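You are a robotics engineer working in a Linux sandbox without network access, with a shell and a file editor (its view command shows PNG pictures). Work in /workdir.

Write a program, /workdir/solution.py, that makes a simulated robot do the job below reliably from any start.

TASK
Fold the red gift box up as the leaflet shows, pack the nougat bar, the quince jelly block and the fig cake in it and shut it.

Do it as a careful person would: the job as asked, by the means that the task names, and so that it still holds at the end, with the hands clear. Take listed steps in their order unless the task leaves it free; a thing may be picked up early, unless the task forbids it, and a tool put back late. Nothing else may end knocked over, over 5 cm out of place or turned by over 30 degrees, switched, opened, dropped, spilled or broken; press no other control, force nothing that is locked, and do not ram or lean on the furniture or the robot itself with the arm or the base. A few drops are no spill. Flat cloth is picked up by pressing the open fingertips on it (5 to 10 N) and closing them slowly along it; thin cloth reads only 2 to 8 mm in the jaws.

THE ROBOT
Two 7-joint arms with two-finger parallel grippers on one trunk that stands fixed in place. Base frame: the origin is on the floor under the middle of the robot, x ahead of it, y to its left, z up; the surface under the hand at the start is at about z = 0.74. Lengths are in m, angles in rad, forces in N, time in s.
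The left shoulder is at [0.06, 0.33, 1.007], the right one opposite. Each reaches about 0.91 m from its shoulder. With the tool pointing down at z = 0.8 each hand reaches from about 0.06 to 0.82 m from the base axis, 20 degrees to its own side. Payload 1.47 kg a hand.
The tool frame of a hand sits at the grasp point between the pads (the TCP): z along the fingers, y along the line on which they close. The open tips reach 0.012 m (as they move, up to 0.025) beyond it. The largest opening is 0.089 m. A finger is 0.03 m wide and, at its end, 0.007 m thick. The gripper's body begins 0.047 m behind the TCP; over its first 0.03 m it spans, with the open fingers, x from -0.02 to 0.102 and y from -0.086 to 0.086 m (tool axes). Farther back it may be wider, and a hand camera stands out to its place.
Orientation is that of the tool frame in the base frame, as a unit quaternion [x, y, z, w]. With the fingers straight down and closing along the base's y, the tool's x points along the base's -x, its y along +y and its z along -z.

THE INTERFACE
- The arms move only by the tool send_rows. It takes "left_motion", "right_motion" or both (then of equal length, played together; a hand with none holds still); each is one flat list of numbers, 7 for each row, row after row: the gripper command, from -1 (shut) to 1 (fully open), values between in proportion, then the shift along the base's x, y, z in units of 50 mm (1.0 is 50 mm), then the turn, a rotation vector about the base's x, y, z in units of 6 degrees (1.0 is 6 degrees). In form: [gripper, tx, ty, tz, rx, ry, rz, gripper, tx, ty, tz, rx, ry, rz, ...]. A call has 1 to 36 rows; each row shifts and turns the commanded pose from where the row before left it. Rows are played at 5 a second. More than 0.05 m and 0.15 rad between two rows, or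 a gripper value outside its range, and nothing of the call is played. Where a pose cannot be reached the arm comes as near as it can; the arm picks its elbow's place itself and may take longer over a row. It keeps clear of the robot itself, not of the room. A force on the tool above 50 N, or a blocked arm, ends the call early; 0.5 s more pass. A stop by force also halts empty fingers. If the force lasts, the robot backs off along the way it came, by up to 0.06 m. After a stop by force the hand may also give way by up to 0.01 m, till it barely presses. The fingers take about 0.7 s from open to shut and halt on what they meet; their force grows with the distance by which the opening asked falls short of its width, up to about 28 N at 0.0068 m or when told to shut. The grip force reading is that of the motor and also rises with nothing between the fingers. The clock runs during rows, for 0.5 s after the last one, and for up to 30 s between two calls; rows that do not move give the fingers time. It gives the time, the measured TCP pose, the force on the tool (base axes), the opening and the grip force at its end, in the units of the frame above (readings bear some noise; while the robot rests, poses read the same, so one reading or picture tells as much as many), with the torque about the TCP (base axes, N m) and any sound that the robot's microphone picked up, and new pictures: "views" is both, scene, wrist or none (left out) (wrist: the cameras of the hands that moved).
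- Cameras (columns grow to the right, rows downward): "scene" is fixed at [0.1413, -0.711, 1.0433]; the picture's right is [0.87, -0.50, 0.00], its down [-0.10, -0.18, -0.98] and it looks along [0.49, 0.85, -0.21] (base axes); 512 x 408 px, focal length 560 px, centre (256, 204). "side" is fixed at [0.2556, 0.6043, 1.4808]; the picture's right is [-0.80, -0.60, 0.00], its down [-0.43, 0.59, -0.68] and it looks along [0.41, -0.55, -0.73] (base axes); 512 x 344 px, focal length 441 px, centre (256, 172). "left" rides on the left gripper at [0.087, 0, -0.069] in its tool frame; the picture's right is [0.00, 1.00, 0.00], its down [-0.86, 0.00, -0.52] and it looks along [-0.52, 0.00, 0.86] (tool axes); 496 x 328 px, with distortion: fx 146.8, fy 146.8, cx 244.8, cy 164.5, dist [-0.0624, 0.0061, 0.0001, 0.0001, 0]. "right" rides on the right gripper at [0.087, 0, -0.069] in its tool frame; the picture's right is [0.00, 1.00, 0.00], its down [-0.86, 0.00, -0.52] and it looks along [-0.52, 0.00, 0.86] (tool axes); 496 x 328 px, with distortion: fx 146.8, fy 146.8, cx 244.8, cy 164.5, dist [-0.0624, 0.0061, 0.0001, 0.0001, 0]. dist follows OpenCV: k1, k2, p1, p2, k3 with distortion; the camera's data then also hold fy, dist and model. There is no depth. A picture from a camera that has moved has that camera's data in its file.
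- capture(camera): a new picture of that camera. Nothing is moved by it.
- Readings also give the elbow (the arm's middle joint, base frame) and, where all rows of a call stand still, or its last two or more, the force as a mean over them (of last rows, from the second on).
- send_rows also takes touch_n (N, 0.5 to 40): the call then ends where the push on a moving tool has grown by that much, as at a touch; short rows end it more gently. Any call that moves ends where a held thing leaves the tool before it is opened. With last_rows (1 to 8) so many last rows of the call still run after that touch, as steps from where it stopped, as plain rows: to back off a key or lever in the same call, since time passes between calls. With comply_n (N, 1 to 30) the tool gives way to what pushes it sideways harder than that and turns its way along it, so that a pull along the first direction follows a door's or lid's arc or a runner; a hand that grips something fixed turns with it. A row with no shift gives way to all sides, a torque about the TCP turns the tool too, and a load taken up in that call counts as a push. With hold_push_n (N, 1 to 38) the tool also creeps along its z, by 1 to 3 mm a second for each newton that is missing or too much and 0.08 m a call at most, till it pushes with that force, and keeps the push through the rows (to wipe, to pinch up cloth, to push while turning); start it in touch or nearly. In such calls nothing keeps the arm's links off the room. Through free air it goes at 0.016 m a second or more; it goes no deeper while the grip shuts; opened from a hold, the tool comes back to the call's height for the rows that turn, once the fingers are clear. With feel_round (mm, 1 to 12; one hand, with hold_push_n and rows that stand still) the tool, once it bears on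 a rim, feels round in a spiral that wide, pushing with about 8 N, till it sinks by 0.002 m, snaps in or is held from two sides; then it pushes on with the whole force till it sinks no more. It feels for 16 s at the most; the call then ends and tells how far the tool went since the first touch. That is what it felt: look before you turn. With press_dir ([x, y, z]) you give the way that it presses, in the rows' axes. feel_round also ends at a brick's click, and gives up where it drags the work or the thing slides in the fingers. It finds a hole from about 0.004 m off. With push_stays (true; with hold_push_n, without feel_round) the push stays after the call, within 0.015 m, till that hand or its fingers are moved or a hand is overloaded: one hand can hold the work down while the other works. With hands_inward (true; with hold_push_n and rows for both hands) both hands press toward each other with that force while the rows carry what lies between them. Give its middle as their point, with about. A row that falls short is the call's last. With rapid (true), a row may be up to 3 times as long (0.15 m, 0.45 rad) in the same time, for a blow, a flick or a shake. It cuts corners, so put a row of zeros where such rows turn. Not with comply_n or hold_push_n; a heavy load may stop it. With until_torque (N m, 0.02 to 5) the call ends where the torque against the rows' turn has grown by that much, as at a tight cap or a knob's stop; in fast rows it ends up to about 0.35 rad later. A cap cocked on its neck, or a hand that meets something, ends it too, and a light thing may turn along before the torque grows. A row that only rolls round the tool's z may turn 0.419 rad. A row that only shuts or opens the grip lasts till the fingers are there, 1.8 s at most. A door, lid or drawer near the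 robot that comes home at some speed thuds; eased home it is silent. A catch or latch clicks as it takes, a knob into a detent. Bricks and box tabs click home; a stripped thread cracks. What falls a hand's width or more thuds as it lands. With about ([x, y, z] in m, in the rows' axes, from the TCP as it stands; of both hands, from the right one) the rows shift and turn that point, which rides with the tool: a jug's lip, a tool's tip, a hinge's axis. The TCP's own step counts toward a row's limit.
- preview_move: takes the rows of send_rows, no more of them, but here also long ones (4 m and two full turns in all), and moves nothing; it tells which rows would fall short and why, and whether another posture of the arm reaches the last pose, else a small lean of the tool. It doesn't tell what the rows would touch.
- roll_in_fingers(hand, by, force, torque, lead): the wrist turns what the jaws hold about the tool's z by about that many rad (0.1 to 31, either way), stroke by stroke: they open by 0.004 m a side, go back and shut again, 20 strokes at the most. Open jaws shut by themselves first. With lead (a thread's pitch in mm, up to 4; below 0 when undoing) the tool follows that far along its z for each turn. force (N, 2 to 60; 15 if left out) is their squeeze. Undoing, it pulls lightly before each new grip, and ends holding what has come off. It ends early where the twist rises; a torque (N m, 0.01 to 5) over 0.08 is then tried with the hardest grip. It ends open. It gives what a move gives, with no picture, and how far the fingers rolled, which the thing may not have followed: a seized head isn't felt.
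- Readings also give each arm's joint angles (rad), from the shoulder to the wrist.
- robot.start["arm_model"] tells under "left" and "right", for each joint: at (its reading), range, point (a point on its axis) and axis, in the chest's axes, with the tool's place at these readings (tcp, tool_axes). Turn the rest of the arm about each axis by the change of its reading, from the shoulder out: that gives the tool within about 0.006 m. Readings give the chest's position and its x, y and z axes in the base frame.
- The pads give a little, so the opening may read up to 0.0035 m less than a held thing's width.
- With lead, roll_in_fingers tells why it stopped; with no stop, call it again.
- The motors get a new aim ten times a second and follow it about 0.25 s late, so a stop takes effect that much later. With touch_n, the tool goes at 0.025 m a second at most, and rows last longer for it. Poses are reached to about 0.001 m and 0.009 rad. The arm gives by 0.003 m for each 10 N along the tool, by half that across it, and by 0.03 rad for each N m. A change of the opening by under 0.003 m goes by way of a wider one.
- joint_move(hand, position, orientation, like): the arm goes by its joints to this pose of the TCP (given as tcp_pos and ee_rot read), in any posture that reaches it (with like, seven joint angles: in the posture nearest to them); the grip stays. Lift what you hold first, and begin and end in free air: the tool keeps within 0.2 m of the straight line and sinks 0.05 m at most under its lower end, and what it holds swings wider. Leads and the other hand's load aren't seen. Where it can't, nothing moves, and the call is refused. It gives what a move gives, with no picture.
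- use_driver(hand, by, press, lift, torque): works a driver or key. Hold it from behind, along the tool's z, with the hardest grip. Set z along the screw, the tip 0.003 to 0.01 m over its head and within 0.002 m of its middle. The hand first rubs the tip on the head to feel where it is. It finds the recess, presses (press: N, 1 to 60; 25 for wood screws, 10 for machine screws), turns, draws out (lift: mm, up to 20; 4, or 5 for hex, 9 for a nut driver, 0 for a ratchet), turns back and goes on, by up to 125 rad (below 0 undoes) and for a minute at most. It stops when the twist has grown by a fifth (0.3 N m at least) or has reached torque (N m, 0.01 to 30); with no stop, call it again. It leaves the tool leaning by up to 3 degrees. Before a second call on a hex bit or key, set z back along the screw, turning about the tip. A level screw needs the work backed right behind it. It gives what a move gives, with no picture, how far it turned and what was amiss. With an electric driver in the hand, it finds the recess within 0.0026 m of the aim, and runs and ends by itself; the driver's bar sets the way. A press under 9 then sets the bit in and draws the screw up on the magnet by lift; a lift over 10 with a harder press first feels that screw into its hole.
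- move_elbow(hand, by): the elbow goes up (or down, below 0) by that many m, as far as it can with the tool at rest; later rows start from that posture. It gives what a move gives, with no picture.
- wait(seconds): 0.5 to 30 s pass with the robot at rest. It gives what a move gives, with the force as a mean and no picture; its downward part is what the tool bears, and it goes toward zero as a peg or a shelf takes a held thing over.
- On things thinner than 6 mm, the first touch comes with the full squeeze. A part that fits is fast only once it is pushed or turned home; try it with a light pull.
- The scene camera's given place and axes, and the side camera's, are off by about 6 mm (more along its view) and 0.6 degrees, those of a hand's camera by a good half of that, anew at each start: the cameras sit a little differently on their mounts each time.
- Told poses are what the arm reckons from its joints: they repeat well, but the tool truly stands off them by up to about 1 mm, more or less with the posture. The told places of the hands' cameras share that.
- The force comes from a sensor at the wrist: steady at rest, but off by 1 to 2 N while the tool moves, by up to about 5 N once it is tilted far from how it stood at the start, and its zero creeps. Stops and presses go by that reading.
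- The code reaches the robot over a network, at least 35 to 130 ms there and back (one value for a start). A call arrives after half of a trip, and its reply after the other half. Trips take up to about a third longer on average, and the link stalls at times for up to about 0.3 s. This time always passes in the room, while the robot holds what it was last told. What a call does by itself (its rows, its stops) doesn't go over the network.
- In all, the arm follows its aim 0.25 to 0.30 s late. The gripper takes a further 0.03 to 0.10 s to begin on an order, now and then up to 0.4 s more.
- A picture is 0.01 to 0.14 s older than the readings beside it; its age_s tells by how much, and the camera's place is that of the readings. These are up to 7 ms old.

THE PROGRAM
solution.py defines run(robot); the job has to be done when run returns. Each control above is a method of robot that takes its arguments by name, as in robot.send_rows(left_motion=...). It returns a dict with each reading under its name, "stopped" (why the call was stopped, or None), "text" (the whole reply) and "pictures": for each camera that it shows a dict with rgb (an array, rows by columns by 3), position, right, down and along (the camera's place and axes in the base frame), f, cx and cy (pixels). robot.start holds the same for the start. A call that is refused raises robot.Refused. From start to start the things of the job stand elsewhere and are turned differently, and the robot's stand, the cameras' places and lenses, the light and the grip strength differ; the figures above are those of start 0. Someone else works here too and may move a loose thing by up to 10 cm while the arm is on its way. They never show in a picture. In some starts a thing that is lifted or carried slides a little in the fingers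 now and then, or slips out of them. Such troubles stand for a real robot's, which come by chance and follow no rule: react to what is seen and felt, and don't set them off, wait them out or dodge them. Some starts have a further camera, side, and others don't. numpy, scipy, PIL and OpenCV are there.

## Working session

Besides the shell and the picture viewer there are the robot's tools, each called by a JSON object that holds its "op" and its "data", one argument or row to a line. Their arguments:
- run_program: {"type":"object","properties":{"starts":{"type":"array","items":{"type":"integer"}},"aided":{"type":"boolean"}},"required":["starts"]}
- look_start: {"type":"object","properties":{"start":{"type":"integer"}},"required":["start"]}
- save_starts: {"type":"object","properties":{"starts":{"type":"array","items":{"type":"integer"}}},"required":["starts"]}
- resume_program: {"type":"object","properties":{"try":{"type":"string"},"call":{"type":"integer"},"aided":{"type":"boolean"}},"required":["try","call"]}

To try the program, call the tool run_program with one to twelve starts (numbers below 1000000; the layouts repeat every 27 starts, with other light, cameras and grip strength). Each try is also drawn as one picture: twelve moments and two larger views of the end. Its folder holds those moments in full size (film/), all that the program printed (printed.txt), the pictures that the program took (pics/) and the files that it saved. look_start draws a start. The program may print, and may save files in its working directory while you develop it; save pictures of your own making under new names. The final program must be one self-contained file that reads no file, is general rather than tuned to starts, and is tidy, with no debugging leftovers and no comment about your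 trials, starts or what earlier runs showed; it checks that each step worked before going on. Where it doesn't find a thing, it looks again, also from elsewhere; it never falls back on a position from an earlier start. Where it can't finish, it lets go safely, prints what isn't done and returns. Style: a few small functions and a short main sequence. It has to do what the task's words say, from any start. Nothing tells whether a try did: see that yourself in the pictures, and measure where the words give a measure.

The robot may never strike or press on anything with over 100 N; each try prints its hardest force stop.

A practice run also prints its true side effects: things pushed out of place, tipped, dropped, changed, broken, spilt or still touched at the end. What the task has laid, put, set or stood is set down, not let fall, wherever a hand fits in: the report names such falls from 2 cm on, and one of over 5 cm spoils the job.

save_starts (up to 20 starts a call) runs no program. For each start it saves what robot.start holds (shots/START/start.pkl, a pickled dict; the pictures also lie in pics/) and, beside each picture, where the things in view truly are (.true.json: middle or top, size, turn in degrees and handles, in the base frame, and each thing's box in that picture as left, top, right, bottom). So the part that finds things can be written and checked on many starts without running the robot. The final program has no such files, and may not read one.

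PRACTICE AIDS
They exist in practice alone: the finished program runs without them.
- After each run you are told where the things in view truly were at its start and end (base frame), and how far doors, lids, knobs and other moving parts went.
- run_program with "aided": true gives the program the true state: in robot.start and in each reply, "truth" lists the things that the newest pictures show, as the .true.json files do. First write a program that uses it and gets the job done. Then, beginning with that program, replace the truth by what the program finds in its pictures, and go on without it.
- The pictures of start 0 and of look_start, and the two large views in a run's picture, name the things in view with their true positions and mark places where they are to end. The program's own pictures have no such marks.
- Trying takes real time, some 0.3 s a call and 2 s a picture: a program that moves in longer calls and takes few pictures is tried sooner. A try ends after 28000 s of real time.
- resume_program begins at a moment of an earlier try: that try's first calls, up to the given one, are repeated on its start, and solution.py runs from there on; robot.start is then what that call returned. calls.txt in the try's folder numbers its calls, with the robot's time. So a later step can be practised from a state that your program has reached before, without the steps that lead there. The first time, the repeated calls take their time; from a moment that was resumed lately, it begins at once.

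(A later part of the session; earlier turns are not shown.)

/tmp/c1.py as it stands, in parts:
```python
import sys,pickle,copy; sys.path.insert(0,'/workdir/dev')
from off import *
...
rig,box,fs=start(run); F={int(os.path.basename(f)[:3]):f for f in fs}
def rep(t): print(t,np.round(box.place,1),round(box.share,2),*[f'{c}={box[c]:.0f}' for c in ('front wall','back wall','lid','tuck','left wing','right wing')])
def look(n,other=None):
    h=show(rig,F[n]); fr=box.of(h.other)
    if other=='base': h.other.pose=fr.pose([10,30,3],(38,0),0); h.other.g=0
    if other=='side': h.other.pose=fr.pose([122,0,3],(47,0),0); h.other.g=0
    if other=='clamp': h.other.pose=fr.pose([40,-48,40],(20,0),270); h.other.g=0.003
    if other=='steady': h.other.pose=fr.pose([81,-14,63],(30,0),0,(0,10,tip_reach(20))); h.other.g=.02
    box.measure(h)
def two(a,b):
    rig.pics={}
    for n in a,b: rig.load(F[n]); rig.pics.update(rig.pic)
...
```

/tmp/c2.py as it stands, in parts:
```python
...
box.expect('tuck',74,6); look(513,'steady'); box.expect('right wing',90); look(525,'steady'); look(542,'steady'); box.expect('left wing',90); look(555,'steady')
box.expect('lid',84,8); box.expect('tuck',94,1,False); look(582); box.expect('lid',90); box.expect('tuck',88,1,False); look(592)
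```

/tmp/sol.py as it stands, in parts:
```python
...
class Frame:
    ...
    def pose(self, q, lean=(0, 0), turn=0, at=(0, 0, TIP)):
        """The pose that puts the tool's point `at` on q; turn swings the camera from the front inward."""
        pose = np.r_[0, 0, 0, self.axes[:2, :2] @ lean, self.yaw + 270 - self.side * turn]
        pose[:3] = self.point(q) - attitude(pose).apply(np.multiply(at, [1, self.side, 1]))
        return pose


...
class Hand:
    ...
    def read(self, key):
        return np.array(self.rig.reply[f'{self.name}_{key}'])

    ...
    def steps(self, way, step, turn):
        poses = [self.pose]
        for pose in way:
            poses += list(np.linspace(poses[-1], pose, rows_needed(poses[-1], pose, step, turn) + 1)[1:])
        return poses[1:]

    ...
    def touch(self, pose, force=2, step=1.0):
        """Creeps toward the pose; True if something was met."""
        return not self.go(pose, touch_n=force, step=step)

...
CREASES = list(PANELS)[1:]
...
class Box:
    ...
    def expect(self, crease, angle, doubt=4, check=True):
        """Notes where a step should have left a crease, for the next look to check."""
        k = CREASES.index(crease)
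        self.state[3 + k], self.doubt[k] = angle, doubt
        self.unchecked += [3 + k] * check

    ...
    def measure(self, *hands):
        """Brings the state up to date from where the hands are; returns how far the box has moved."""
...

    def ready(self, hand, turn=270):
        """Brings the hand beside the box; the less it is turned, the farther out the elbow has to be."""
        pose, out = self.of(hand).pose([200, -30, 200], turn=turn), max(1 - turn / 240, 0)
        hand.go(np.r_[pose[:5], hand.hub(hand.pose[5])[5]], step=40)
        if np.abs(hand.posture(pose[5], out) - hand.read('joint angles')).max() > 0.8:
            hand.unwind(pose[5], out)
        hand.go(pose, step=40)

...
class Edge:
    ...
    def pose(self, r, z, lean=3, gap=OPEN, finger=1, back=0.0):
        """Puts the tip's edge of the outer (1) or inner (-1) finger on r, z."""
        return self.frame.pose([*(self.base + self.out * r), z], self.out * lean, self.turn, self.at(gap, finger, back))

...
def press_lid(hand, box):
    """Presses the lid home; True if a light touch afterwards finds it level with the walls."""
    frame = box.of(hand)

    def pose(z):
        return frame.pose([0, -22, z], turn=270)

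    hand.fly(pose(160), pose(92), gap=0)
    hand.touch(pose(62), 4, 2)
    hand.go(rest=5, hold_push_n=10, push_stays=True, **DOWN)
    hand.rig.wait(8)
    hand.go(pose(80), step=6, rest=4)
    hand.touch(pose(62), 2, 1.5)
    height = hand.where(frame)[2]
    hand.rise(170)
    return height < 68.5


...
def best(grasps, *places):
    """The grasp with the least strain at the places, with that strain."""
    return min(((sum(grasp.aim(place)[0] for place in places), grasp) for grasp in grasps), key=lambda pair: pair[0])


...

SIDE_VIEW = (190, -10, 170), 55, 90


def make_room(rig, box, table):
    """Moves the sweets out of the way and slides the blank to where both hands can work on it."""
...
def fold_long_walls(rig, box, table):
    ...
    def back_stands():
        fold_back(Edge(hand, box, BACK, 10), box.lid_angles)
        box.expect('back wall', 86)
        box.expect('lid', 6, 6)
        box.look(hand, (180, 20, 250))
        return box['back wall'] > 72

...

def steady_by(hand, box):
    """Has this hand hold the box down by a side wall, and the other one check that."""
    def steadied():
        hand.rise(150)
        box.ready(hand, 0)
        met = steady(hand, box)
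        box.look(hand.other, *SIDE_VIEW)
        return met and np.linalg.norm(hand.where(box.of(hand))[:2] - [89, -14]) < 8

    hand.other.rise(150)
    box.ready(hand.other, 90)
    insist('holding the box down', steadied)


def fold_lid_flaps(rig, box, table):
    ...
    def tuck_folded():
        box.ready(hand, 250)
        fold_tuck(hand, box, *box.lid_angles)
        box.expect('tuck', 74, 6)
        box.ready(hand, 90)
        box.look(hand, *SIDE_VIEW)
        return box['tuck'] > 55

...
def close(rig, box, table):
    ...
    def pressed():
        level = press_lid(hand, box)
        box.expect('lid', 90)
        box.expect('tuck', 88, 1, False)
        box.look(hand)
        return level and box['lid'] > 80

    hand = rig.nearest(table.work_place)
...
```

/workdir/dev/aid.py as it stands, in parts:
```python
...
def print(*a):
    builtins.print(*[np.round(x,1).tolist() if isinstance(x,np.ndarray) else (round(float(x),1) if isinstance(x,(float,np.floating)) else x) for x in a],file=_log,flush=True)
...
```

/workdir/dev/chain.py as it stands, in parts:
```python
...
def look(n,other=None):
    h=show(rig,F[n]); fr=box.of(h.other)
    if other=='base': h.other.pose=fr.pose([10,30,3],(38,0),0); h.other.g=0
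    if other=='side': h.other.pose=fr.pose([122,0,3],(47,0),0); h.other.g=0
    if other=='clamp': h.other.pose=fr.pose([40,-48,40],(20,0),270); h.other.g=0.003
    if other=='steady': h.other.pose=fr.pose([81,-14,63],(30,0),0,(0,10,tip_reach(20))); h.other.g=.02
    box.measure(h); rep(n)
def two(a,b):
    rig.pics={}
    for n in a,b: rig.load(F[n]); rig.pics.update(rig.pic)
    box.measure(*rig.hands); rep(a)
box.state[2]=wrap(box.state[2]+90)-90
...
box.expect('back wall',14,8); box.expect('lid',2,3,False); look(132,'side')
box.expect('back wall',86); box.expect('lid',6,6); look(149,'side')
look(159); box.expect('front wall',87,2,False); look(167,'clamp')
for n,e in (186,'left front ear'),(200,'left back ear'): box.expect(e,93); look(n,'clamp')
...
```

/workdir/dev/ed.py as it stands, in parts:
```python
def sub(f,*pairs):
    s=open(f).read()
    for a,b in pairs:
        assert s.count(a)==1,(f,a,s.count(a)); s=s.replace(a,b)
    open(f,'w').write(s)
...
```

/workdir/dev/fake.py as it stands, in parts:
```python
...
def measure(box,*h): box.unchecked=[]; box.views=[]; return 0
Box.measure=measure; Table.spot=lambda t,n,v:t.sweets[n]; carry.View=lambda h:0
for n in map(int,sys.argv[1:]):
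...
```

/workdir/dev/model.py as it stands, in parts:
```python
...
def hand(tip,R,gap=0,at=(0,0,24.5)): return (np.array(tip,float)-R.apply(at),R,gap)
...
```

```bash
cd /workdir && python3 - <<'E'
import sys; sys.path.insert(0,'/workdir/dev')
from ed import *
sub('src/see.py',('''    def ready(self, hand, turn=270):
''','''    def review(self, hand, creases):
        """If the last look found little of the outline, tries whether one of the creases stands at quite another angle."""
        if self.share < 0.7:
            self.unchecked = [3 + CREASES.index(crease) for crease in creases]
            self.measure(hand)

    def ready(self, hand, turn=270):
'''))
sub('src/main.py',("box.expect('lid', 6, 6)\n","box.expect('lid', 4, 4, False)\n"),
('''SIDE_VIEW = (190, -10, 170), 55, 90


''','''
'''),
('''def steady_by(hand, box):
''','''def look_at_lid(hand, box):
    """Measures the box from the side, where the angles of the lid and its flaps show best."""
    box.look(hand, (190, -10, 170), 55, 90)
    box.review(hand, ['lid', 'tuck', 'left wing', 'right wing'])


def steady_by(hand, box):
'''),
("        box.look(hand.other, *SIDE_VIEW)\n","        look_at_lid(hand.other, box)\n"),
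("        box.look(hand, *SIDE_VIEW)\n        return box['tuck']","        look_at_lid(hand, box)\n        return box['tuck']"),
("        box.look(hand, *SIDE_VIEW)\n        return box[f","        look_at_lid(hand, box)\n        return box[f"),
("        return level and box['lid'] > 80\n","        return level and box.share > 0.45 and box['lid'] > 80\n"))
sub('src/steps.py',("    hand.touch(pose(62), 2, 1.5)\n","    hand.touch(pose(57), 2, 1.5)\n"),("    return height < 68.5\n","    return 58.5 < height < 68.5\n"))
s=open('dev/chain.py').read()
s=s.replace("    box.measure(h); rep(n)","    box.measure(h)\n    if other=='steady': rep(f'{n} before'); box.review(h,['lid','tuck','left wing','right wing'])\n    if n in (149,493,513,525,542,555): rep(n)").replace('; rep(a)','')
a,b=s.split("box.expect('back wall',86); box.expect('lid',6,6); look(149,'side')\n")
b=b.split("box.expect('lid',84,8)")[0]
open('/tmp/c1.py','w').write(a+"box.expect('back wall',86); box.expect('lid',4,4,False); look(149,'side')\n"+b)
open('/tmp/c2.py','w').write(a+"box.expect('back wall',86); box.expect('lid',55,6,False); look(149,'side')\n"+b)
open('/tmp/c3.py','w').write(a+"box.expect('back wall',86); box.expect('lid',120,6,False); look(149,'side')\n"+b)
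o=open('/tmp/o1.py').read().replace("def rep(t): print(","def rep(t):\n  if t!='shut': box.share=0; box.review(h,['lid','tuck','left wing','right wing'])\n  print(").replace("fs=fs[len","box.expect('tuck',18,8,False); box.expect('back wall',87,4,False); fs=fs[len")
open('/tmp/o4.py','w').write(o)
E
sed -i 's/^Box.measure=measure; Table/Box.share=1; Box.measure=measure; Table/' dev/fake.py
for i in 1 2 3; do python3 /tmp/c$i.py > /tmp/c$i.txt 2>&1 & done; python3 /tmp/o4.py 068_start158 456 -70 -89 0 > /tmp/c4.txt 2>&1 & python3 /tmp/o4.py 071_start168 446 69 -91 0 > /tmp/c5.txt 2>&1; wait; tail -n 12 /tmp/c?.txt; python3 dev/build.py /tmp/sol.py; diff solution.py /tmp/sol.py; python3 dev/fake.py 0 2>&1 | tail -3
```

```text
==> /tmp/c1.txt <==
149 [472.9  67.4 -89.9] 0.68 front wall=87 back wall=86 lid=4 tuck=21 left wing=0 right wing=0
493 before [456.1  71.7 -91.1] 0.84 front wall=88 back wall=85 lid=2 tuck=19 left wing=0 right wing=0
493 [456.1  71.7 -91.1] 0.84 front wall=88 back wall=85 lid=2 tuck=19 left wing=0 right wing=0
513 before [459.1  69.3 -91.7] 0.88 front wall=88 back wall=86 lid=0 tuck=20 left wing=0 right wing=0
513 [459.1  69.3 -91.7] 0.88 front wall=88 back wall=86 lid=0 tuck=20 left wing=0 right wing=0
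525 before [472.4  74.  -83.2] 0.83 front wall=89 back wall=86 lid=-1 tuck=21 left wing=0 right wing=19
525 [472.4  74.  -83.2] 0.83 front wall=89 back wall=86 lid=-1 tuck=21 left wing=0 right wing=19
542 before [472.9  76.9 -82.3] 0.85 front wall=88 back wall=85 lid=1 tuck=20 left wing=0 right wing=20
542 [472.9  76.9 -82.3] 0.85 front wall=88 back wall=85 lid=1 tuck=20 left wing=0 right wing=20
555 before [488.1  74.2 -90.6] 0.89 front wall=88 back wall=84 lid=1 tuck=20 left wing=19 right wing=21
555 [488.1  74.2 -90.6] 0.89 front wall=88 back wall=84 lid=1 tuck=20 left wing=19 right wing=21

==> /tmp/c2.txt <==
149 [476.7  67.7 -88.5] 0.67 front wall=85 back wall=80 lid=55 tuck=21 left wing=0 right wing=0
493 before [457.   72.2 -91.6] 0.49 front wall=88 back wall=86 lid=54 tuck=21 left wing=0 right wing=0
493 [456.5  71.5 -91.2] 0.84 front wall=88 back wall=86 lid=1 tuck=20 left wing=0 right wing=0
513 before [459.2  69.2 -91.8] 0.88 front wall=88 back wall=86 lid=-0 tuck=20 left wing=0 right wing=0
513 [459.2  69.2 -91.8] 0.88 front wall=88 back wall=86 lid=-0 tuck=20 left wing=0 right wing=0
525 before [472.7  74.  -83.3] 0.85 front wall=88 back wall=87 lid=-2 tuck=21 left wing=0 right wing=19
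525 [472.7  74.  -83.3] 0.85 front wall=88 back wall=87 lid=-2 tuck=21 left wing=0 right wing=19
542 before [473.   76.9 -82.3] 0.84 front wall=88 back wall=85 lid=1 tuck=20 left wing=0 right wing=20
542 [473.   76.9 -82.3] 0.84 front wall=88 back wall=85 lid=1 tuck=20 left wing=0 right wing=20
555 before [488.1  74.2 -90.6] 0.87 front wall=87 back wall=84 lid=1 tuck=20 left wing=19 right wing=21
555 [488.1  74.2 -90.6] 0.87 front wall=87 back wall=84 lid=1 tuck=20 left wing=19 right wing=21

==> /tmp/c3.txt <==
149 [475.3  67.5 -89. ] 0.7 front wall=86 back wall=79 lid=120 tuck=21 left wing=0 right wing=0
493 before [457.1  71.3 -91.7] 0.52 front wall=88 back wall=86 lid=128 tuck=23 left wing=0 right wing=0
493 [456.5  71.6 -91.2] 0.84 front wall=88 back wall=86 lid=1 tuck=20 left wing=0 right wing=0
513 before [459.3  69.2 -91.8] 0.87 front wall=88 back wall=86 lid=-0 tuck=20 left wing=0 right wing=0
513 [459.3  69.2 -91.8] 0.87 front wall=88 back wall=86 lid=-0 tuck=20 left wing=0 right wing=0
525 before [472.7  74.1 -83.2] 0.84 front wall=88 back wall=87 lid=-2 tuck=22 left wing=0 right wing=19
525 [472.7  74.1 -83.2] 0.84 front wall=88 back wall=87 lid=-2 tuck=22 left wing=0 right wing=19
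542 before [473.1  76.9 -82.3] 0.85 front wall=88 back wall=85 lid=1 tuck=20 left wing=0 right wing=20
542 [473.1  76.9 -82.3] 0.85 front wall=88 back wall=85 lid=1 tuck=20 left wing=0 right wing=20
555 before [488.   74.3 -90.7] 0.89 front wall=87 back wall=84 lid=1 tuck=20 left wing=19 right wing=21
555 [488.   74.3 -90.7] 0.89 front wall=87 back wall=84 lid=1 tuck=20 left wing=19 right wing=21

==> /tmp/c4.txt <==
068_start158 steady [457.2 -67.9 -87.5] 0.8 front wall=88 back wall=86 lid=0 tuck=20 left wing=0 right wing=0
068_start158 tuck [460.1 -67.8 -87.8] 0.91 front wall=89 back wall=87 lid=2 tuck=75 left wing=0 right wing=0
068_start158 wing1 [458.8 -67.  -87.3] 0.81 front wall=89 back wall=91 lid=1 tuck=78 left wing=89 right wing=0
068_start158 steady [457.7 -68.8 -87.9] 0.84 front wall=90 back wall=92 lid=-0 tuck=79 left wing=89 right wing=0
068_start158 wing2 [458.3 -70.1 -88.1] 0.87 front wall=90 back wall=92 lid=-1 tuck=79 left wing=89 right wing=90
068_start158 shut [455.9 -68.9 -89.1] 0.86 front wall=90 back wall=92 lid=73 tuck=100 left wing=89 right wing=90

==> /tmp/c5.txt <==
071_start168 steady [448.9  66.7 -93.1] 0.75 front wall=89 back wall=87 lid=-2 tuck=22 left wing=-0 right wing=0
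071_start168 tuck [448.9  65.6 -92.7] 0.81 front wall=89 back wall=86 lid=1 tuck=77 left wing=-0 right wing=0
071_start168 wing1 [448.8  65.7 -92.8] 0.79 front wall=88 back wall=92 lid=-0 tuck=80 left wing=-0 right wing=90
071_start168 steady [450.8  65.3 -92.6] 0.83 front wall=90 back wall=93 lid=-2 tuck=78 left wing=0 right wing=90
071_start168 wing2 [449.9  66.5 -92.3] 0.81 front wall=92 back wall=92 lid=-1 tuck=79 left wing=89 right wing=90
071_start168 shut [445.8  67.6 -91.2] 0.86 front wall=91 back wall=91 lid=84 tuck=100 left wing=89 right wing=90
unused []
twice set()
1585 lines; long []
540a541,546
>     def review(self, hand, creases):
>         """If the last look found little of the outline, tries whether one of the creases stands at quite another angle."""
>         if self.share < 0.7:
>             self.unchecked = [3 + CREASES.index(crease) for crease in creases]
>             self.measure(hand)
> 
1123c1129
<     hand.touch(pose(62), 2, 1.5)
---
>     hand.touch(pose(57), 2, 1.5)
1126c1132
<     return height < 68.5
---
>     return 58.5 < height < 68.5
1342,1344d1347
< SIDE_VIEW = (190, -10, 170), 55, 90
< 
< 
1418c1421
<         box.expect('lid', 6, 6)
---
>         box.expect('lid', 4, 4, False)
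1492a1496,1501
> def look_at_lid(hand, box):
>     """Measures the box from the side, where the angles of the lid and its flaps show best."""
>     box.look(hand, (190, -10, 170), 55, 90)
>     box.review(hand, ['lid', 'tuck', 'left wing', 'right wing'])
> 
> 
1499c1508
<         box.look(hand.other, *SIDE_VIEW)
---
>         look_at_lid(hand.other, box)
1516c1525
<         box.look(hand, *SIDE_VIEW)
---
>         look_at_lid(hand, box)
1522c1531
<         box.look(hand, *SIDE_VIEW)
---
>         look_at_lid(hand, box)
1552c1561
<         return level and box['lid'] > 80
---
>         return level and box.share > 0.45 and box['lid'] > 80
Not done yet: packing the fig cake.
0 [572  85 -66] 1037 444 {'back_raised': 704, 'fold_back': 704} 402 nr1 qr5 fl39 fl5
```

```bash
cd /workdir && cp /tmp/sol.py solution.py && cp /tmp/sol.py dev/bak/sol073.py && rm -rf dev/bak/src073 && cp -r src dev/bak/src073 && python3 -c "import ast;ast.parse(open('solution.py').read())"
```

```text
(no output)
```

{"op": "run_program", "data": {
  "starts": [170,171,172,196],
  "aided": false
}}

```text
start 170: the program crashed; ended at 973 s after 482 calls; force stops 0; side effects: gift box left roll is still touched; picture: runs/073_start170/film.png
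truly, at the start (base frame, m): red gift box middle [0.547, -0.036, 0.741], turned -103.0 degrees; nougat bar middle [0.717, -0.233, 0.748], turned -88.0 degrees; red gift box inside top [0.551, -0.037, 0.743], turned -103.0 degrees; quince jelly block middle [0.633, -0.243, 0.748], turned -100.0 degrees; fig cake middle [0.667, 0.204, 0.748], turned 86.0 degrees; red gift box left front ear middle [0.495, 0.078, 0.741], turned to -0.0 degrees (shut 90.0, open 0.0); red gift box right inner wall middle [0.507, -0.216, 0.741], turned to -0.0 degrees (shut 90.0, open 0.0); red gift box left wall top middle [0.581, 0.11, 0.741], turned to -0.0 degrees (shut 90.0, open 0.0); red gift box left outer wall middle [0.573, 0.076, 0.741], turned to -0.0 degrees (shut 90.0, open 0.0); red gift box left inner wall middle [0.588, 0.143, 0.741], turned to -0.0 degrees (shut 90.0, open 0.0); red gift box right wall top middle [0.514, -0.182, 0.741], turned to -0.0 degrees (shut 90.0, open 0.0); red gift box front wall middle [0.472, -0.019, 0.741], turned to 0.0 degrees (shut 90.0, open 0.0); red gift box right front ear middle [0.451, -0.117, 0.741], turned to -0.0 degrees (shut 90.0, open 0.0); red gift box right outer wall middle [0.522, -0.148, 0.741], turned to -0.0 degrees (shut 90.0, open 0.0); short peg middle [0.521, -0.45, 0.778], turned 90.0 degrees; long peg middle [0.569, -0.45, 0.798], turned 90.0 degrees
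truly, at the end (base frame, m): red gift box middle [0.458, 0.07, 0.741], turned -91.0 degrees; nougat bar middle [0.444, 0.069, 0.751], turned 90.0 degrees; red gift box inside top [0.462, 0.069, 0.743], turned -91.0 degrees; quince jelly block middle [0.482, 0.037, 0.751], turned 88.0 degrees; fig cake middle [0.48, 0.105, 0.751], turned 90.0 degrees; red gift box left wall top middle [0.459, 0.149, 0.804], turned to 94.0 degrees (shut 90.0, open 0.0); red gift box left outer wall middle [0.459, 0.153, 0.773], turned to 90.5 degrees (shut 90.0, open 0.0); red gift box left front ear middle [0.431, 0.149, 0.773], turned to 91.3 degrees (shut 90.0, open 0.0); red gift box left inner wall middle [0.459, 0.145, 0.773], turned to 85.3 degrees (shut 90.0, open 0.0); red gift box left back ear middle [0.488, 0.149, 0.773], turned to 91.3 degrees (shut 90.0, open 0.0); red gift box left lid wing middle [0.515, 0.164, 0.848], turned to 0.0 degrees (shut 90.0, open 0.0); red gift box front wall middle [0.409, 0.07, 0.773], turned to 86.6 degrees (shut 90.0, open 0.0); red gift box lid middle [0.513, 0.069, 0.849], turned to -0.3 degrees (shut 90.0, open 0.0); red gift box back wall middle [0.507, 0.069, 0.773], turned to 85.2 degrees (shut 90.0, open 0.0); red gift box right lid wing middle [0.512, -0.026, 0.848], turned to 0.0 degrees (shut 90.0, open 0.0); red gift box tuck flap middle [0.51, 0.069, 0.921], turned to 19.5 degrees (shut 90.0, open 0.0)
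truly, parts that move: red gift box left front ear turns from 90 (shut) to 0 (open) degrees: -0 at the start, -14.8 to 161.3 on the way, 91.3 at the end; red gift box right inner wall turns from 90 (shut) to 0 (open) degrees: -0 at the start, -0 to 109.7 on the way, 95.3 at the end; red gift box left wall top turns from 90 (shut) to 0 (open) degrees: -0 at the start, -0 to 96.2 on the way, 94 at the end; red gift box left outer wall turns from 90 (shut) to 0 (open) degrees: -0 at the start, -0 to 90.8 on the way, 90.5 at the end; red gift box left inner wall turns from 90 (shut) to 0 (open) degrees: -0 at the start, -0 to 110.7 on the way, 85.3 at the end; red gift box right wall top turns from 90 (shut) to 0 (open) degrees: -0 at the start, -0 to 96.6 on the way, 84 at the end; red gift box front wall turns from 90 (shut) to 0 (open) degrees: 0 at the start, 0 to 142 on the way, 86.6 at the end; red gift box right front ear turns from 90 (shut) to 0 (open) degrees: -0 at the start, -14.8 to 161.7 on the way, 89.3 at the end
Done: sliding the blank into reach.
Not done yet: lifting the tuck.
Done: folding the long walls.
Done: folding the sides.
Done: packing the sweets.
Traceback (most recent call last):
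  File "solution.py", line 1579, in run
    stage(rig, box, table)
    ~~~~~^^^^^^^^^^^^^^^^^
  File "solution.py", line 1534, in fold_lid_flaps
    steady_by(hand.other, box)
    ~~~~~~~~~^^^^^^^^^^^^^^^^^
  File "solution.py", line 1513, in steady_by
    insist('holding the box down', steadied)
    ~~~~~~^^^^^^^^^^^^^^^^^^^^^^^^^^^^^^^^^^
  File "solution.py", line 31, in insist
    if step():
       ~~~~^^
  File "solution.py", line 1508, in steadied
    look_at_lid(hand.other, box)
    ~~~~~~~~~~~^^^^^^^^^^^^^^^^^
  File "solution.py", line 1499, in look_at_lid
    box.review(hand, ['lid', 'tuck', 'left wing', 'right wing'])
    ~~~~~~~~~~^^^^^^^^^^^^^^^^^^^^^^^^^^^^^^^^^^^^^^^^^^^^^^^^^^
  File "solution.py", line 543, in review
    if self.share < 0.7:
       ^^^^^^^^^^
AttributeError: 'Box' object has no attribute 'share'. Did you mean: 'state'?

start 171: the program crashed; ended at 907 s after 452 calls; force stops 0; side effects: gift box left roll is still touched; picture: runs/073_start171/film.png
truly, at the start (base frame, m): red gift box middle [0.486, 0.082, 0.741], turned -84.0 degrees; nougat bar middle [0.393, -0.123, 0.748], turned 56.0 degrees; red gift box inside top [0.49, 0.082, 0.743], turned -84.0 degrees; quince jelly block middle [0.729, -0.168, 0.748], turned -45.0 degrees; fig cake middle [0.667, 0.328, 0.748], turned -143.0 degrees; red gift box left inner wall middle [0.466, 0.265, 0.741], turned to -0.0 degrees (shut 90.0, open 0.0); red gift box left wall top middle [0.469, 0.231, 0.741], turned to -0.0 degrees (shut 90.0, open 0.0); red gift box left outer wall middle [0.473, 0.196, 0.741], turned to -0.0 degrees (shut 90.0, open 0.0); cross head middle [0.525, 0.445, 0.753], turned 135.0 degrees; red gift box left back ear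 middle [0.551, 0.19, 0.741], turned to 0.0 degrees (shut 90.0, open 0.0); red gift box right inner wall middle [0.506, -0.101, 0.741], turned to -0.0 degrees (shut 90.0, open 0.0); red gift box right wall top middle [0.502, -0.067, 0.741], turned to -0.0 degrees (shut 90.0, open 0.0); red gift box left front ear middle [0.399, 0.173, 0.741], turned to -0.0 degrees (shut 90.0, open 0.0); red gift box right front ear middle [0.421, -0.026, 0.741], turned to -0.0 degrees (shut 90.0, open 0.0); red gift box right outer wall middle [0.498, -0.033, 0.741], turned to -0.0 degrees (shut 90.0, open 0.0); red gift box left lid wing middle [0.628, 0.193, 0.741], turned to 0.0 degrees (shut 90.0, open 0.0)
truly, at the end (base frame, m): red gift box middle [0.457, 0.083, 0.741], turned -91.0 degrees; nougat bar middle [0.443, 0.084, 0.751], turned -91.0 degrees; red gift box inside top [0.461, 0.083, 0.743], turned -91.0 degrees; quince jelly block middle [0.478, 0.053, 0.751], turned -92.0 degrees; fig cake middle [0.483, 0.117, 0.751], turned 88.0 degrees; red gift box left wall top middle [0.459, 0.162, 0.804], turned to 94.0 degrees (shut 90.0, open 0.0); red gift box left outer wall middle [0.459, 0.166, 0.773], turned to 90.5 degrees (shut 90.0, open 0.0); red gift box left front ear middle [0.43, 0.163, 0.773], turned to 91.3 degrees (shut 90.0, open 0.0); red gift box left inner wall middle [0.459, 0.159, 0.773], turned to 85.3 degrees (shut 90.0, open 0.0); red gift box left back ear middle [0.487, 0.162, 0.773], turned to 91.3 degrees (shut 90.0, open 0.0); red gift box left lid wing middle [0.513, 0.177, 0.848], turned to 0.0 degrees (shut 90.0, open 0.0); red gift box front wall middle [0.409, 0.084, 0.773], turned to 86.0 degrees (shut 90.0, open 0.0); red gift box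 lid middle [0.512, 0.082, 0.849], turned to -0.1 degrees (shut 90.0, open 0.0); red gift box back wall middle [0.506, 0.082, 0.773], turned to 85.9 degrees (shut 90.0, open 0.0); red gift box right lid wing middle [0.51, -0.013, 0.848], turned to 0.0 degrees (shut 90.0, open 0.0); red gift box tuck flap middle [0.507, 0.082, 0.921], turned to 20.1 degrees (shut 90.0, open 0.0)
truly, parts that move: red gift box left inner wall turns from 90 (shut) to 0 (open) degrees: -0 at the start, -0 to 110.1 on the way, 85.3 at the end; red gift box left wall top turns from 90 (shut) to 0 (open) degrees: -0 at the start, -0 to 97.5 on the way, 94 at the end; red gift box left outer wall turns from 90 (shut) to 0 (open) degrees: -0 at the start, -0 to 90.7 on the way, 90.5 at the end; red gift box left back ear turns from 90 (shut) to 0 (open) degrees: 0 at the start, -23.3 to 157.7 on the way, 91.3 at the end; red gift box right inner wall turns from 90 (shut) to 0 (open) degrees: -0 at the start, -0 to 110.4 on the way, 88.9 at the end; red gift box right wall top turns from 90 (shut) to 0 (open) degrees: -0 at the start, -0 to 97.5 on the way, 90.5 at the end; red gift box left front ear turns from 90 (shut) to 0 (open) degrees: -0 at the start, -15.2 to 161 on the way, 91.3 at the end; red gift box right front ear turns from 90 (shut) to 0 (open) degrees: -0 at the start, -15.2 to 159.4 on the way, 89.3 at the end
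Done: sliding the blank into reach.
Done: folding the long walls.
Done: folding the sides.
Done: packing the sweets.
Traceback (most recent call last):
  File "solution.py", line 1579, in run
    stage(rig, box, table)
    ~~~~~^^^^^^^^^^^^^^^^^
  File "solution.py", line 1534, in fold_lid_flaps
    steady_by(hand.other, box)
    ~~~~~~~~~^^^^^^^^^^^^^^^^^
  File "solution.py", line 1513, in steady_by
    insist('holding the box down', steadied)
    ~~~~~~^^^^^^^^^^^^^^^^^^^^^^^^^^^^^^^^^^
  File "solution.py", line 31, in insist
    if step():
       ~~~~^^
  File "solution.py", line 1508, in steadied
    look_at_lid(hand.other, box)
    ~~~~~~~~~~~^^^^^^^^^^^^^^^^^
  File "solution.py", line 1499, in look_at_lid
    box.review(hand, ['lid', 'tuck', 'left wing', 'right wing'])
    ~~~~~~~~~~^^^^^^^^^^^^^^^^^^^^^^^^^^^^^^^^^^^^^^^^^^^^^^^^^^
  File "solution.py", line 543, in review
    if self.share < 0.7:
       ^^^^^^^^^^
AttributeError: 'Box' object has no attribute 'share'. Did you mean: 'state'?

start 172: the program crashed; ended at 1025 s after 533 calls; force stops 0; side effects: gift box left roll is still touched; picture: runs/073_start172/film.png
truly, at the start (base frame, m): red gift box middle [0.627, 0.058, 0.741], turned 64.0 degrees; nougat bar middle [0.451, -0.227, 0.748], turned -38.0 degrees; red gift box inside top [0.623, 0.06, 0.743], turned 64.0 degrees; quince jelly block middle [0.6, -0.202, 0.748], turned -3.0 degrees; fig cake middle [0.658, 0.319, 0.748], turned -33.0 degrees; red gift box tuck flap middle [0.423, 0.158, 0.741], turned to -0.0 degrees (shut 90.0, open 0.0); red gift box left inner wall middle [0.546, -0.107, 0.741], turned to -0.0 degrees (shut 90.0, open 0.0); red gift box lid middle [0.488, 0.126, 0.741], turned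 to -0.0 degrees (shut 90.0, open 0.0); red gift box left wall top middle [0.561, -0.076, 0.741], turned to -0.0 degrees (shut 90.0, open 0.0); red gift box right lid wing middle [0.53, 0.211, 0.741], turned to 0.0 degrees (shut 90.0, open 0.0); red gift box left back ear middle [0.514, 0.002, 0.741], turned to 0.0 degrees (shut 90.0, open 0.0); red gift box left outer wall middle [0.576, -0.045, 0.741], turned to -0.0 degrees (shut 90.0, open 0.0); red gift box left lid wing middle [0.447, 0.041, 0.741], turned to 0.0 degrees (shut 90.0, open 0.0); red gift box back wall middle [0.557, 0.093, 0.741], turned to -0.0 degrees (shut 90.0, open 0.0); red gift box right back ear middle [0.602, 0.182, 0.741], turned to 0.0 degrees (shut 90.0, open 0.0); red gift box left front ear middle [0.652, -0.065, 0.741], turned to -0.0 degrees (shut 90.0, open 0.0)
truly, at the end (base frame, m): red gift box middle [0.453, 0.069, 0.741], turned -92.0 degrees; nougat bar middle [0.439, 0.07, 0.751], turned 87.0 degrees; red gift box inside top [0.457, 0.069, 0.743], turned -92.0 degrees; quince jelly block middle [0.477, 0.036, 0.751], turned 87.0 degrees; fig cake middle [0.479, 0.104, 0.751], turned -91.0 degrees; red gift box left wall top middle [0.456, 0.149, 0.804], turned to 94.4 degrees (shut 90.0, open 0.0); red gift box left outer wall middle [0.456, 0.152, 0.773], turned to 90.5 degrees (shut 90.0, open 0.0); red gift box left front ear middle [0.428, 0.15, 0.773], turned to 91.3 degrees (shut 90.0, open 0.0); red gift box left inner wall middle [0.456, 0.145, 0.773], turned to 85.0 degrees (shut 90.0, open 0.0); red gift box left back ear middle [0.484, 0.148, 0.773], turned to 91.3 degrees (shut 90.0, open 0.0); red gift box left lid wing middle [0.51, 0.162, 0.848], turned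 to 0.0 degrees (shut 90.0, open 0.0); red gift box front wall middle [0.405, 0.071, 0.773], turned to 86.6 degrees (shut 90.0, open 0.0); red gift box lid middle [0.507, 0.068, 0.849], turned to -0.1 degrees (shut 90.0, open 0.0); red gift box back wall middle [0.502, 0.068, 0.773], turned to 86.3 degrees (shut 90.0, open 0.0); red gift box right lid wing middle [0.503, -0.027, 0.848], turned to 0.0 degrees (shut 90.0, open 0.0); red gift box tuck flap middle [0.502, 0.068, 0.921], turned to 19.6 degrees (shut 90.0, open 0.0)
truly, parts that move: red gift box tuck flap turns from 90 (shut) to 0 (open) degrees: -0 at the start, -0 to 46.3 on the way, 19.6 at the end; red gift box left inner wall turns from 90 (shut) to 0 (open) degrees: -0 at the start, -0.1 to 100.7 on the way, 85 at the end; red gift box lid turns from 90 (shut) to 0 (open) degrees: -0 at the start, -0.1 to 13.5 on the way, -0.1 at the end; red gift box left wall top turns from 90 (shut) to 0 (open) degrees: -0 at the start, -0 to 98.3 on the way, 94.4 at the end; red gift box right lid wing turns from 90 (shut) to 0 (open) degrees: 0 at the start, 0 to 0 on the way, 0 at the end; red gift box left back ear turns from 90 (shut) to 0 (open) degrees: 0 at the start, -23.4 to 157.7 on the way, 91.3 at the end; red gift box left outer wall turns from 90 (shut) to 0 (open) degrees: -0 at the start, -0.1 to 90.7 on the way, 90.5 at the end; red gift box left lid wing turns from 90 (shut) to 0 (open) degrees: 0 at the start, 0 to 0 on the way, 0 at the end
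Not done yet: sliding the box into reach.
Done: sliding the blank into reach.
Done: folding the long walls.
Done: folding the sides.
Not done yet: packing the nougat bar.
Not done yet: packing the nougat bar.
Not done yet: packing the quince jelly block.
Done: packing the sweets.
Traceback (most recent call last):
  File "solution.py", line 1579, in run
    stage(rig, box, table)
    ~~~~~^^^^^^^^^^^^^^^^^
  File "solution.py", line 1534, in fold_lid_flaps
    steady_by(hand.other, box)
    ~~~~~~~~~^^^^^^^^^^^^^^^^^
  File "solution.py", line 1513, in steady_by
    insist('holding the box down', steadied)
    ~~~~~~^^^^^^^^^^^^^^^^^^^^^^^^^^^^^^^^^^
  File "solution.py", line 31, in insist
    if step():
       ~~~~^^
  File "solution.py", line 1508, in steadied
    look_at_lid(hand.other, box)
    ~~~~~~~~~~~^^^^^^^^^^^^^^^^^
  File "solution.py", line 1499, in look_at_lid
    box.review(hand, ['lid', 'tuck', 'left wing', 'right wing'])
    ~~~~~~~~~~^^^^^^^^^^^^^^^^^^^^^^^^^^^^^^^^^^^^^^^^^^^^^^^^^^
  File "solution.py", line 543, in review
    if self.share < 0.7:
       ^^^^^^^^^^
AttributeError: 'Box' object has no attribute 'share'. Did you mean: 'state'?

start 196: the program crashed; ended at 928 s after 462 calls; force stops 0; side effects: gift box left roll is still touched; picture: runs/073_start196/film.png
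truly, at the start (base frame, m): red gift box middle [0.448, 0.03, 0.741], turned -84.0 degrees; nougat bar middle [0.678, -0.22, 0.748], turned 126.0 degrees; red gift box inside top [0.452, 0.03, 0.743], turned -84.0 degrees; quince jelly block middle [0.475, -0.24, 0.748], turned -42.0 degrees; fig cake middle [0.691, 0.286, 0.748], turned 125.0 degrees; red gift box left back ear middle [0.513, 0.138, 0.741], turned to 0.0 degrees (shut 90.0, open 0.0); red gift box left wall top middle [0.431, 0.179, 0.741], turned to -0.0 degrees (shut 90.0, open 0.0); red gift box left inner wall middle [0.428, 0.213, 0.741], turned to -0.0 degrees (shut 90.0, open 0.0); red gift box left outer wall middle [0.435, 0.144, 0.741], turned to -0.0 degrees (shut 90.0, open 0.0); red gift box left lid wing middle [0.59, 0.141, 0.741], turned to 0.0 degrees (shut 90.0, open 0.0); red gift box back wall middle [0.525, 0.038, 0.741], turned to -0.0 degrees (shut 90.0, open 0.0); red gift box left front ear middle [0.361, 0.121, 0.741], turned to -0.0 degrees (shut 90.0, open 0.0); cross head middle [0.525, 0.395, 0.753], turned 135.0 degrees; red gift box lid middle [0.601, 0.047, 0.741], turned to -0.0 degrees (shut 90.0, open 0.0); red gift box right inner wall middle [0.468, -0.153, 0.741], turned to -0.0 degrees (shut 90.0, open 0.0); red gift box tuck flap middle [0.673, 0.054, 0.741], turned to -0.0 degrees (shut 90.0, open 0.0)
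truly, at the end (base frame, m): red gift box middle [0.458, 0.07, 0.741], turned -91.0 degrees; nougat bar middle [0.444, 0.071, 0.751], turned -90.0 degrees; red gift box inside top [0.462, 0.07, 0.743], turned -91.0 degrees; quince jelly block middle [0.483, 0.04, 0.751], turned 88.0 degrees; fig cake middle [0.484, 0.105, 0.751], turned 89.0 degrees; red gift box left wall top middle [0.459, 0.149, 0.804], turned to 94.2 degrees (shut 90.0, open 0.0); red gift box left outer wall middle [0.46, 0.153, 0.773], turned to 90.5 degrees (shut 90.0, open 0.0); red gift box left front ear middle [0.431, 0.15, 0.773], turned to 91.3 degrees (shut 90.0, open 0.0); red gift box left inner wall middle [0.459, 0.146, 0.773], turned to 85.2 degrees (shut 90.0, open 0.0); red gift box left back ear middle [0.488, 0.149, 0.773], turned to 91.3 degrees (shut 90.0, open 0.0); red gift box left lid wing middle [0.515, 0.164, 0.848], turned to 0.0 degrees (shut 90.0, open 0.0); red gift box front wall middle [0.41, 0.071, 0.773], turned to 86.5 degrees (shut 90.0, open 0.0); red gift box lid middle [0.513, 0.069, 0.849], turned to -0.2 degrees (shut 90.0, open 0.0); red gift box back wall middle [0.507, 0.069, 0.773], turned to 85.6 degrees (shut 90.0, open 0.0); red gift box right lid wing middle [0.512, -0.026, 0.848], turned to 0.0 degrees (shut 90.0, open 0.0); red gift box tuck flap middle [0.509, 0.069, 0.921], turned to 20.1 degrees (shut 90.0, open 0.0)
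truly, parts that move: red gift box left back ear turns from 90 (shut) to 0 (open) degrees: 0 at the start, -21.5 to 158.8 on the way, 91.3 at the end; red gift box left wall top turns from 90 (shut) to 0 (open) degrees: -0 at the start, -0 to 97.2 on the way, 94.2 at the end; red gift box left inner wall turns from 90 (shut) to 0 (open) degrees: -0 at the start, -0 to 110 on the way, 85.2 at the end; red gift box left outer wall turns from 90 (shut) to 0 (open) degrees: -0 at the start, -0 to 90.8 on the way, 90.5 at the end; red gift box left lid wing turns from 90 (shut) to 0 (open) degrees: 0 at the start, 0 to 0 on the way, 0 at the end; red gift box back wall turns from 90 (shut) to 0 (open) degrees: -0 at the start, -0 to 145.6 on the way, 85.6 at the end; red gift box left front ear turns from 90 (shut) to 0 (open) degrees: -0 at the start, -19.7 to 159.2 on the way, 91.3 at the end; red gift box lid turns from 90 (shut) to 0 (open) degrees: -0 at the start, -0.2 to 13.9 on the way, -0.2 at the end
Done: sliding the blank into reach.
Done: folding the long walls.
Done: folding the sides.
Not done yet: packing the fig cake.
Not done yet: packing the fig cake.
Done: packing the sweets.
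Traceback (most recent call last):
  File "solution.py", line 1579, in run
    stage(rig, box, table)
    ~~~~~^^^^^^^^^^^^^^^^^
  File "solution.py", line 1534, in fold_lid_flaps
    steady_by(hand.other, box)
    ~~~~~~~~~^^^^^^^^^^^^^^^^^
  File "solution.py", line 1513, in steady_by
    insist('holding the box down', steadied)
    ~~~~~~^^^^^^^^^^^^^^^^^^^^^^^^^^^^^^^^^^
  File "solution.py", line 31, in insist
    if step():
       ~~~~^^
  File "solution.py", line 1508, in steadied
    look_at_lid(hand.other, box)
    ~~~~~~~~~~~^^^^^^^^^^^^^^^^^
  File "solution.py", line 1499, in look_at_lid
    box.review(hand, ['lid', 'tuck', 'left wing', 'right wing'])
    ~~~~~~~~~~^^^^^^^^^^^^^^^^^^^^^^^^^^^^^^^^^^^^^^^^^^^^^^^^^^
  File "solution.py", line 543, in review
    if self.share < 0.7:
       ^^^^^^^^^^
AttributeError: 'Box' object has no attribute 'share'. Did you mean: 'state'?
```

```bash
cd /workdir; cat dev/build.py; grep -n "share" solution.py; echo ---; grep -n "share" src/*.py; echo ---; cat dev/off.py
```

```text
# makes the self-contained program from src
import re,ast,sys
HEAD='''"""Folds the red gift box from its flat blank, packs the three sweets in it and shuts it.

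Lengths are in mm, angles in degrees and forces in N. In the box's own frame x runs along its length, y from the front
wall to the lid and z up from the table. Place and creases of the box are tracked by laying a model of the blank on the
red outline in the pictures of the hand cameras.
"""
import re

import cv2
import numpy as np
from scipy.spatial.transform import Rotation as Rot
'''
TITLES={'core':'Moving the hands','see':'Seeing the box','top':'Seeing the sweets and the table','steps':'Single folds','carry':'Carrying and sliding','main':'The job'}
out=HEAD
for m,title in TITLES.items():
    s=open(f'/workdir/src/{m}.py').read()
    s=s.replace('(self.state, self.share), self.views = found, views','self.state = found[0]')
    s='\n'.join(l for l in s.split('\n') if not re.match(r'(import |from \w|LOG = )|\s*(LOG|PEEK|TAB)\(|\s*top.found =',l)).strip('\n')
    s=re.sub(r'\n{4,}','\n\n\n',s)
    out+=f'\n\n# {title}\n\n{s}\n'
open(sys.argv[1],'w').write(out)
t=ast.parse(out)
used=[n.id for n in ast.walk(t) if isinstance(n,ast.Name) and isinstance(n.ctx,ast.Load)]+[n.attr for n in ast.walk(t) if isinstance(n,ast.Attribute) and isinstance(n.ctx,ast.Load)]
defs=[n.name for n in ast.walk(t) if isinstance(n,(ast.FunctionDef,ast.ClassDef))]+[n.id for n in ast.walk(t) if isinstance(n,ast.Name) and isinstance(n.ctx,ast.Store)]+[n.attr for n in ast.walk(t) if isinstance(n,ast.Attribute) and isinstance(n.ctx,ast.Store)]
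print('unused',sorted({d for d in defs if d not in used and d[0]!='_'}))
top=[n.name for n in t.body if isinstance(n,(ast.FunctionDef,ast.ClassDef))]+[x.id for n in t.body if isinstance(n,ast.Assign) for x in ast.walk(n) if isinstance(x,ast.Name) and isinstance(x.ctx,ast.Store)]
print('twice',{n for n in top if top.count(n)>1})
if 0: print('no doc',[f.name for n in t.body for f in [n]+(n.body if isinstance(n,ast.ClassDef) else []) if isinstance(f,(ast.FunctionDef,ast.ClassDef)) and not ast.get_docstring(f) and f.name[0]!='_'])
print(len(out.split('\n')),'lines; long',[i+1 for i,l in enumerate(out.split('\n')) if len(l)>130])
import dis,builtins,types
g={}; code=compile(out,'sol','exec'); exec(code,g)
def walk(c):
    for i in dis.get_instructions(c):
        if i.opname=='LOAD_GLOBAL' and i.argval not in g and not hasattr(builtins,i.argval): print('UNDEFINED',i.argval,c.co_name)
    for k in c.co_consts:
        if isinstance(k,types.CodeType): walk(k)
walk(code)
342:    share = np.linspace(0, 1, 7)[:, None, None, None]
343:    return [(share * part + (1 - share) * part[:, None]).reshape(-1, 3) for part in map(np.array, parts)]
420:    Returns the state and the share of the outline that was found."""
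490:        self.state, share = fit(views, self.state, np.r_[10, 10, 5, self.doubt / 30], mounts)
491:        if share < 0.5:
543:        if self.share < 0.7:
698:        """The share of the points that are not over bare table."""
1561:        return level and box.share > 0.45 and box['lid'] > 80
---
src/main.py:218:        return level and box.share > 0.45 and box['lid'] > 80
src/see.py:81:    share = np.linspace(0, 1, 7)[:, None, None, None]
src/see.py:82:    return [(share * part + (1 - share) * part[:, None]).reshape(-1, 3) for part in map(np.array, parts)]
src/see.py:159:    Returns the state and the share of the outline that was found."""
src/see.py:229:        self.state, share = fit(views, self.state, np.r_[10, 10, 5, self.doubt / 30], mounts)
src/see.py:230:        if share < 0.5:
src/see.py:277:        (self.state, self.share), self.views = found, views
src/see.py:282:        if self.share < 0.7:
src/top.py:137:        """The share of the points that are not over bare table."""
---
# offline refit of the last looks of an unaided run from its saved pictures
import sys, json, glob, os; sys.path.insert(0,'/workdir/src')
from PIL import Image
from see import *
class H:
    def __init__(s,name,rig): s.name,s.rig,s.mount,s.wood=name,rig,np.zeros(6),np.zeros(3); s.pose=np.array([0,900*(1 if name=='left' else -1),2000,0,0,0.]); s.g=.0889; s.side=1 if name=='right' else -1
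    def measured(s): return s.pose
    def read(s,k): return s.g
class R:
    def __init__(s): s.robot=s; s.left,s.right=H('left',s),H('right',s); s.left.other,s.right.other=s.right,s.left; s.hands=s.left,s.right
    def load(s,f):
        d=json.load(open(f[:-3]+'json')); d['rgb']=np.array(Image.open(f).convert('RGB')); h=getattr(s,f[:-4].split('_')[-1])
        A=np.array([d[k] for k in ('right','down','along')]); C=np.array([[0,1,0],[-.857,0,-.515],[-.515,0,.857]])
        rot=Rot.from_matrix(A.T@C); p=np.array(d['position'])*1000-rot.apply([87,0,-69])
        up=-rot.apply([0,0,1]); lean=up[:2]/max(np.hypot(*up[:2]),1e-9)*np.degrees(np.arccos(np.clip(up[2],-1,1)))
        x=(Rot.from_rotvec([lean[1],-lean[0],0],degrees=True)*rot).apply([1,0,0]); h.pose=np.r_[p,lean,np.degrees(np.arctan2(x[1],x[0]))]; h.g=.0889
        s.pic={h.name:d}; return h
    def capture(s,camera): return {'pictures':{camera:s.pics.get(camera)}}
def pics(run): return [f for f in sorted(glob.glob(f'/workdir/runs/{run}/pics/*.png')) if not os.path.basename(f).startswith('000')]
def start(run):
    rig=R(); fs=pics(run); views=[]
    for a,b in zip(fs[:8:2],fs[1:8:2]):
        rig.pics={}
        for f in a,b: rig.load(f); rig.pics.update(rig.pic)
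        views+=map(View,rig.hands)
    return rig,Box(rig,views),fs
def show(rig,f,holder=None):
    h=rig.load(f); rig.pics=rig.pic; h.other.pose=np.array([0,0,3000,0,0,0.])
    if holder is not None: h.other.pose=holder.of(h.other).pose([81,-14,63],(30,0),0,(0,10,tip_reach(20))); h.other.g=.02
    return h
def boxed(box,place):
    box.state[:3]=place
    for c in CREASES: box.expect(c,90,.3,False)
    box.expect('front wall',88,1,False); box.expect('back wall',90,1,False); box.expect('lid',0,4,False); box.expect('tuck',0,4,False)
    for n in 'left','right': box.expect(n+' wing',0,.3,False)
```

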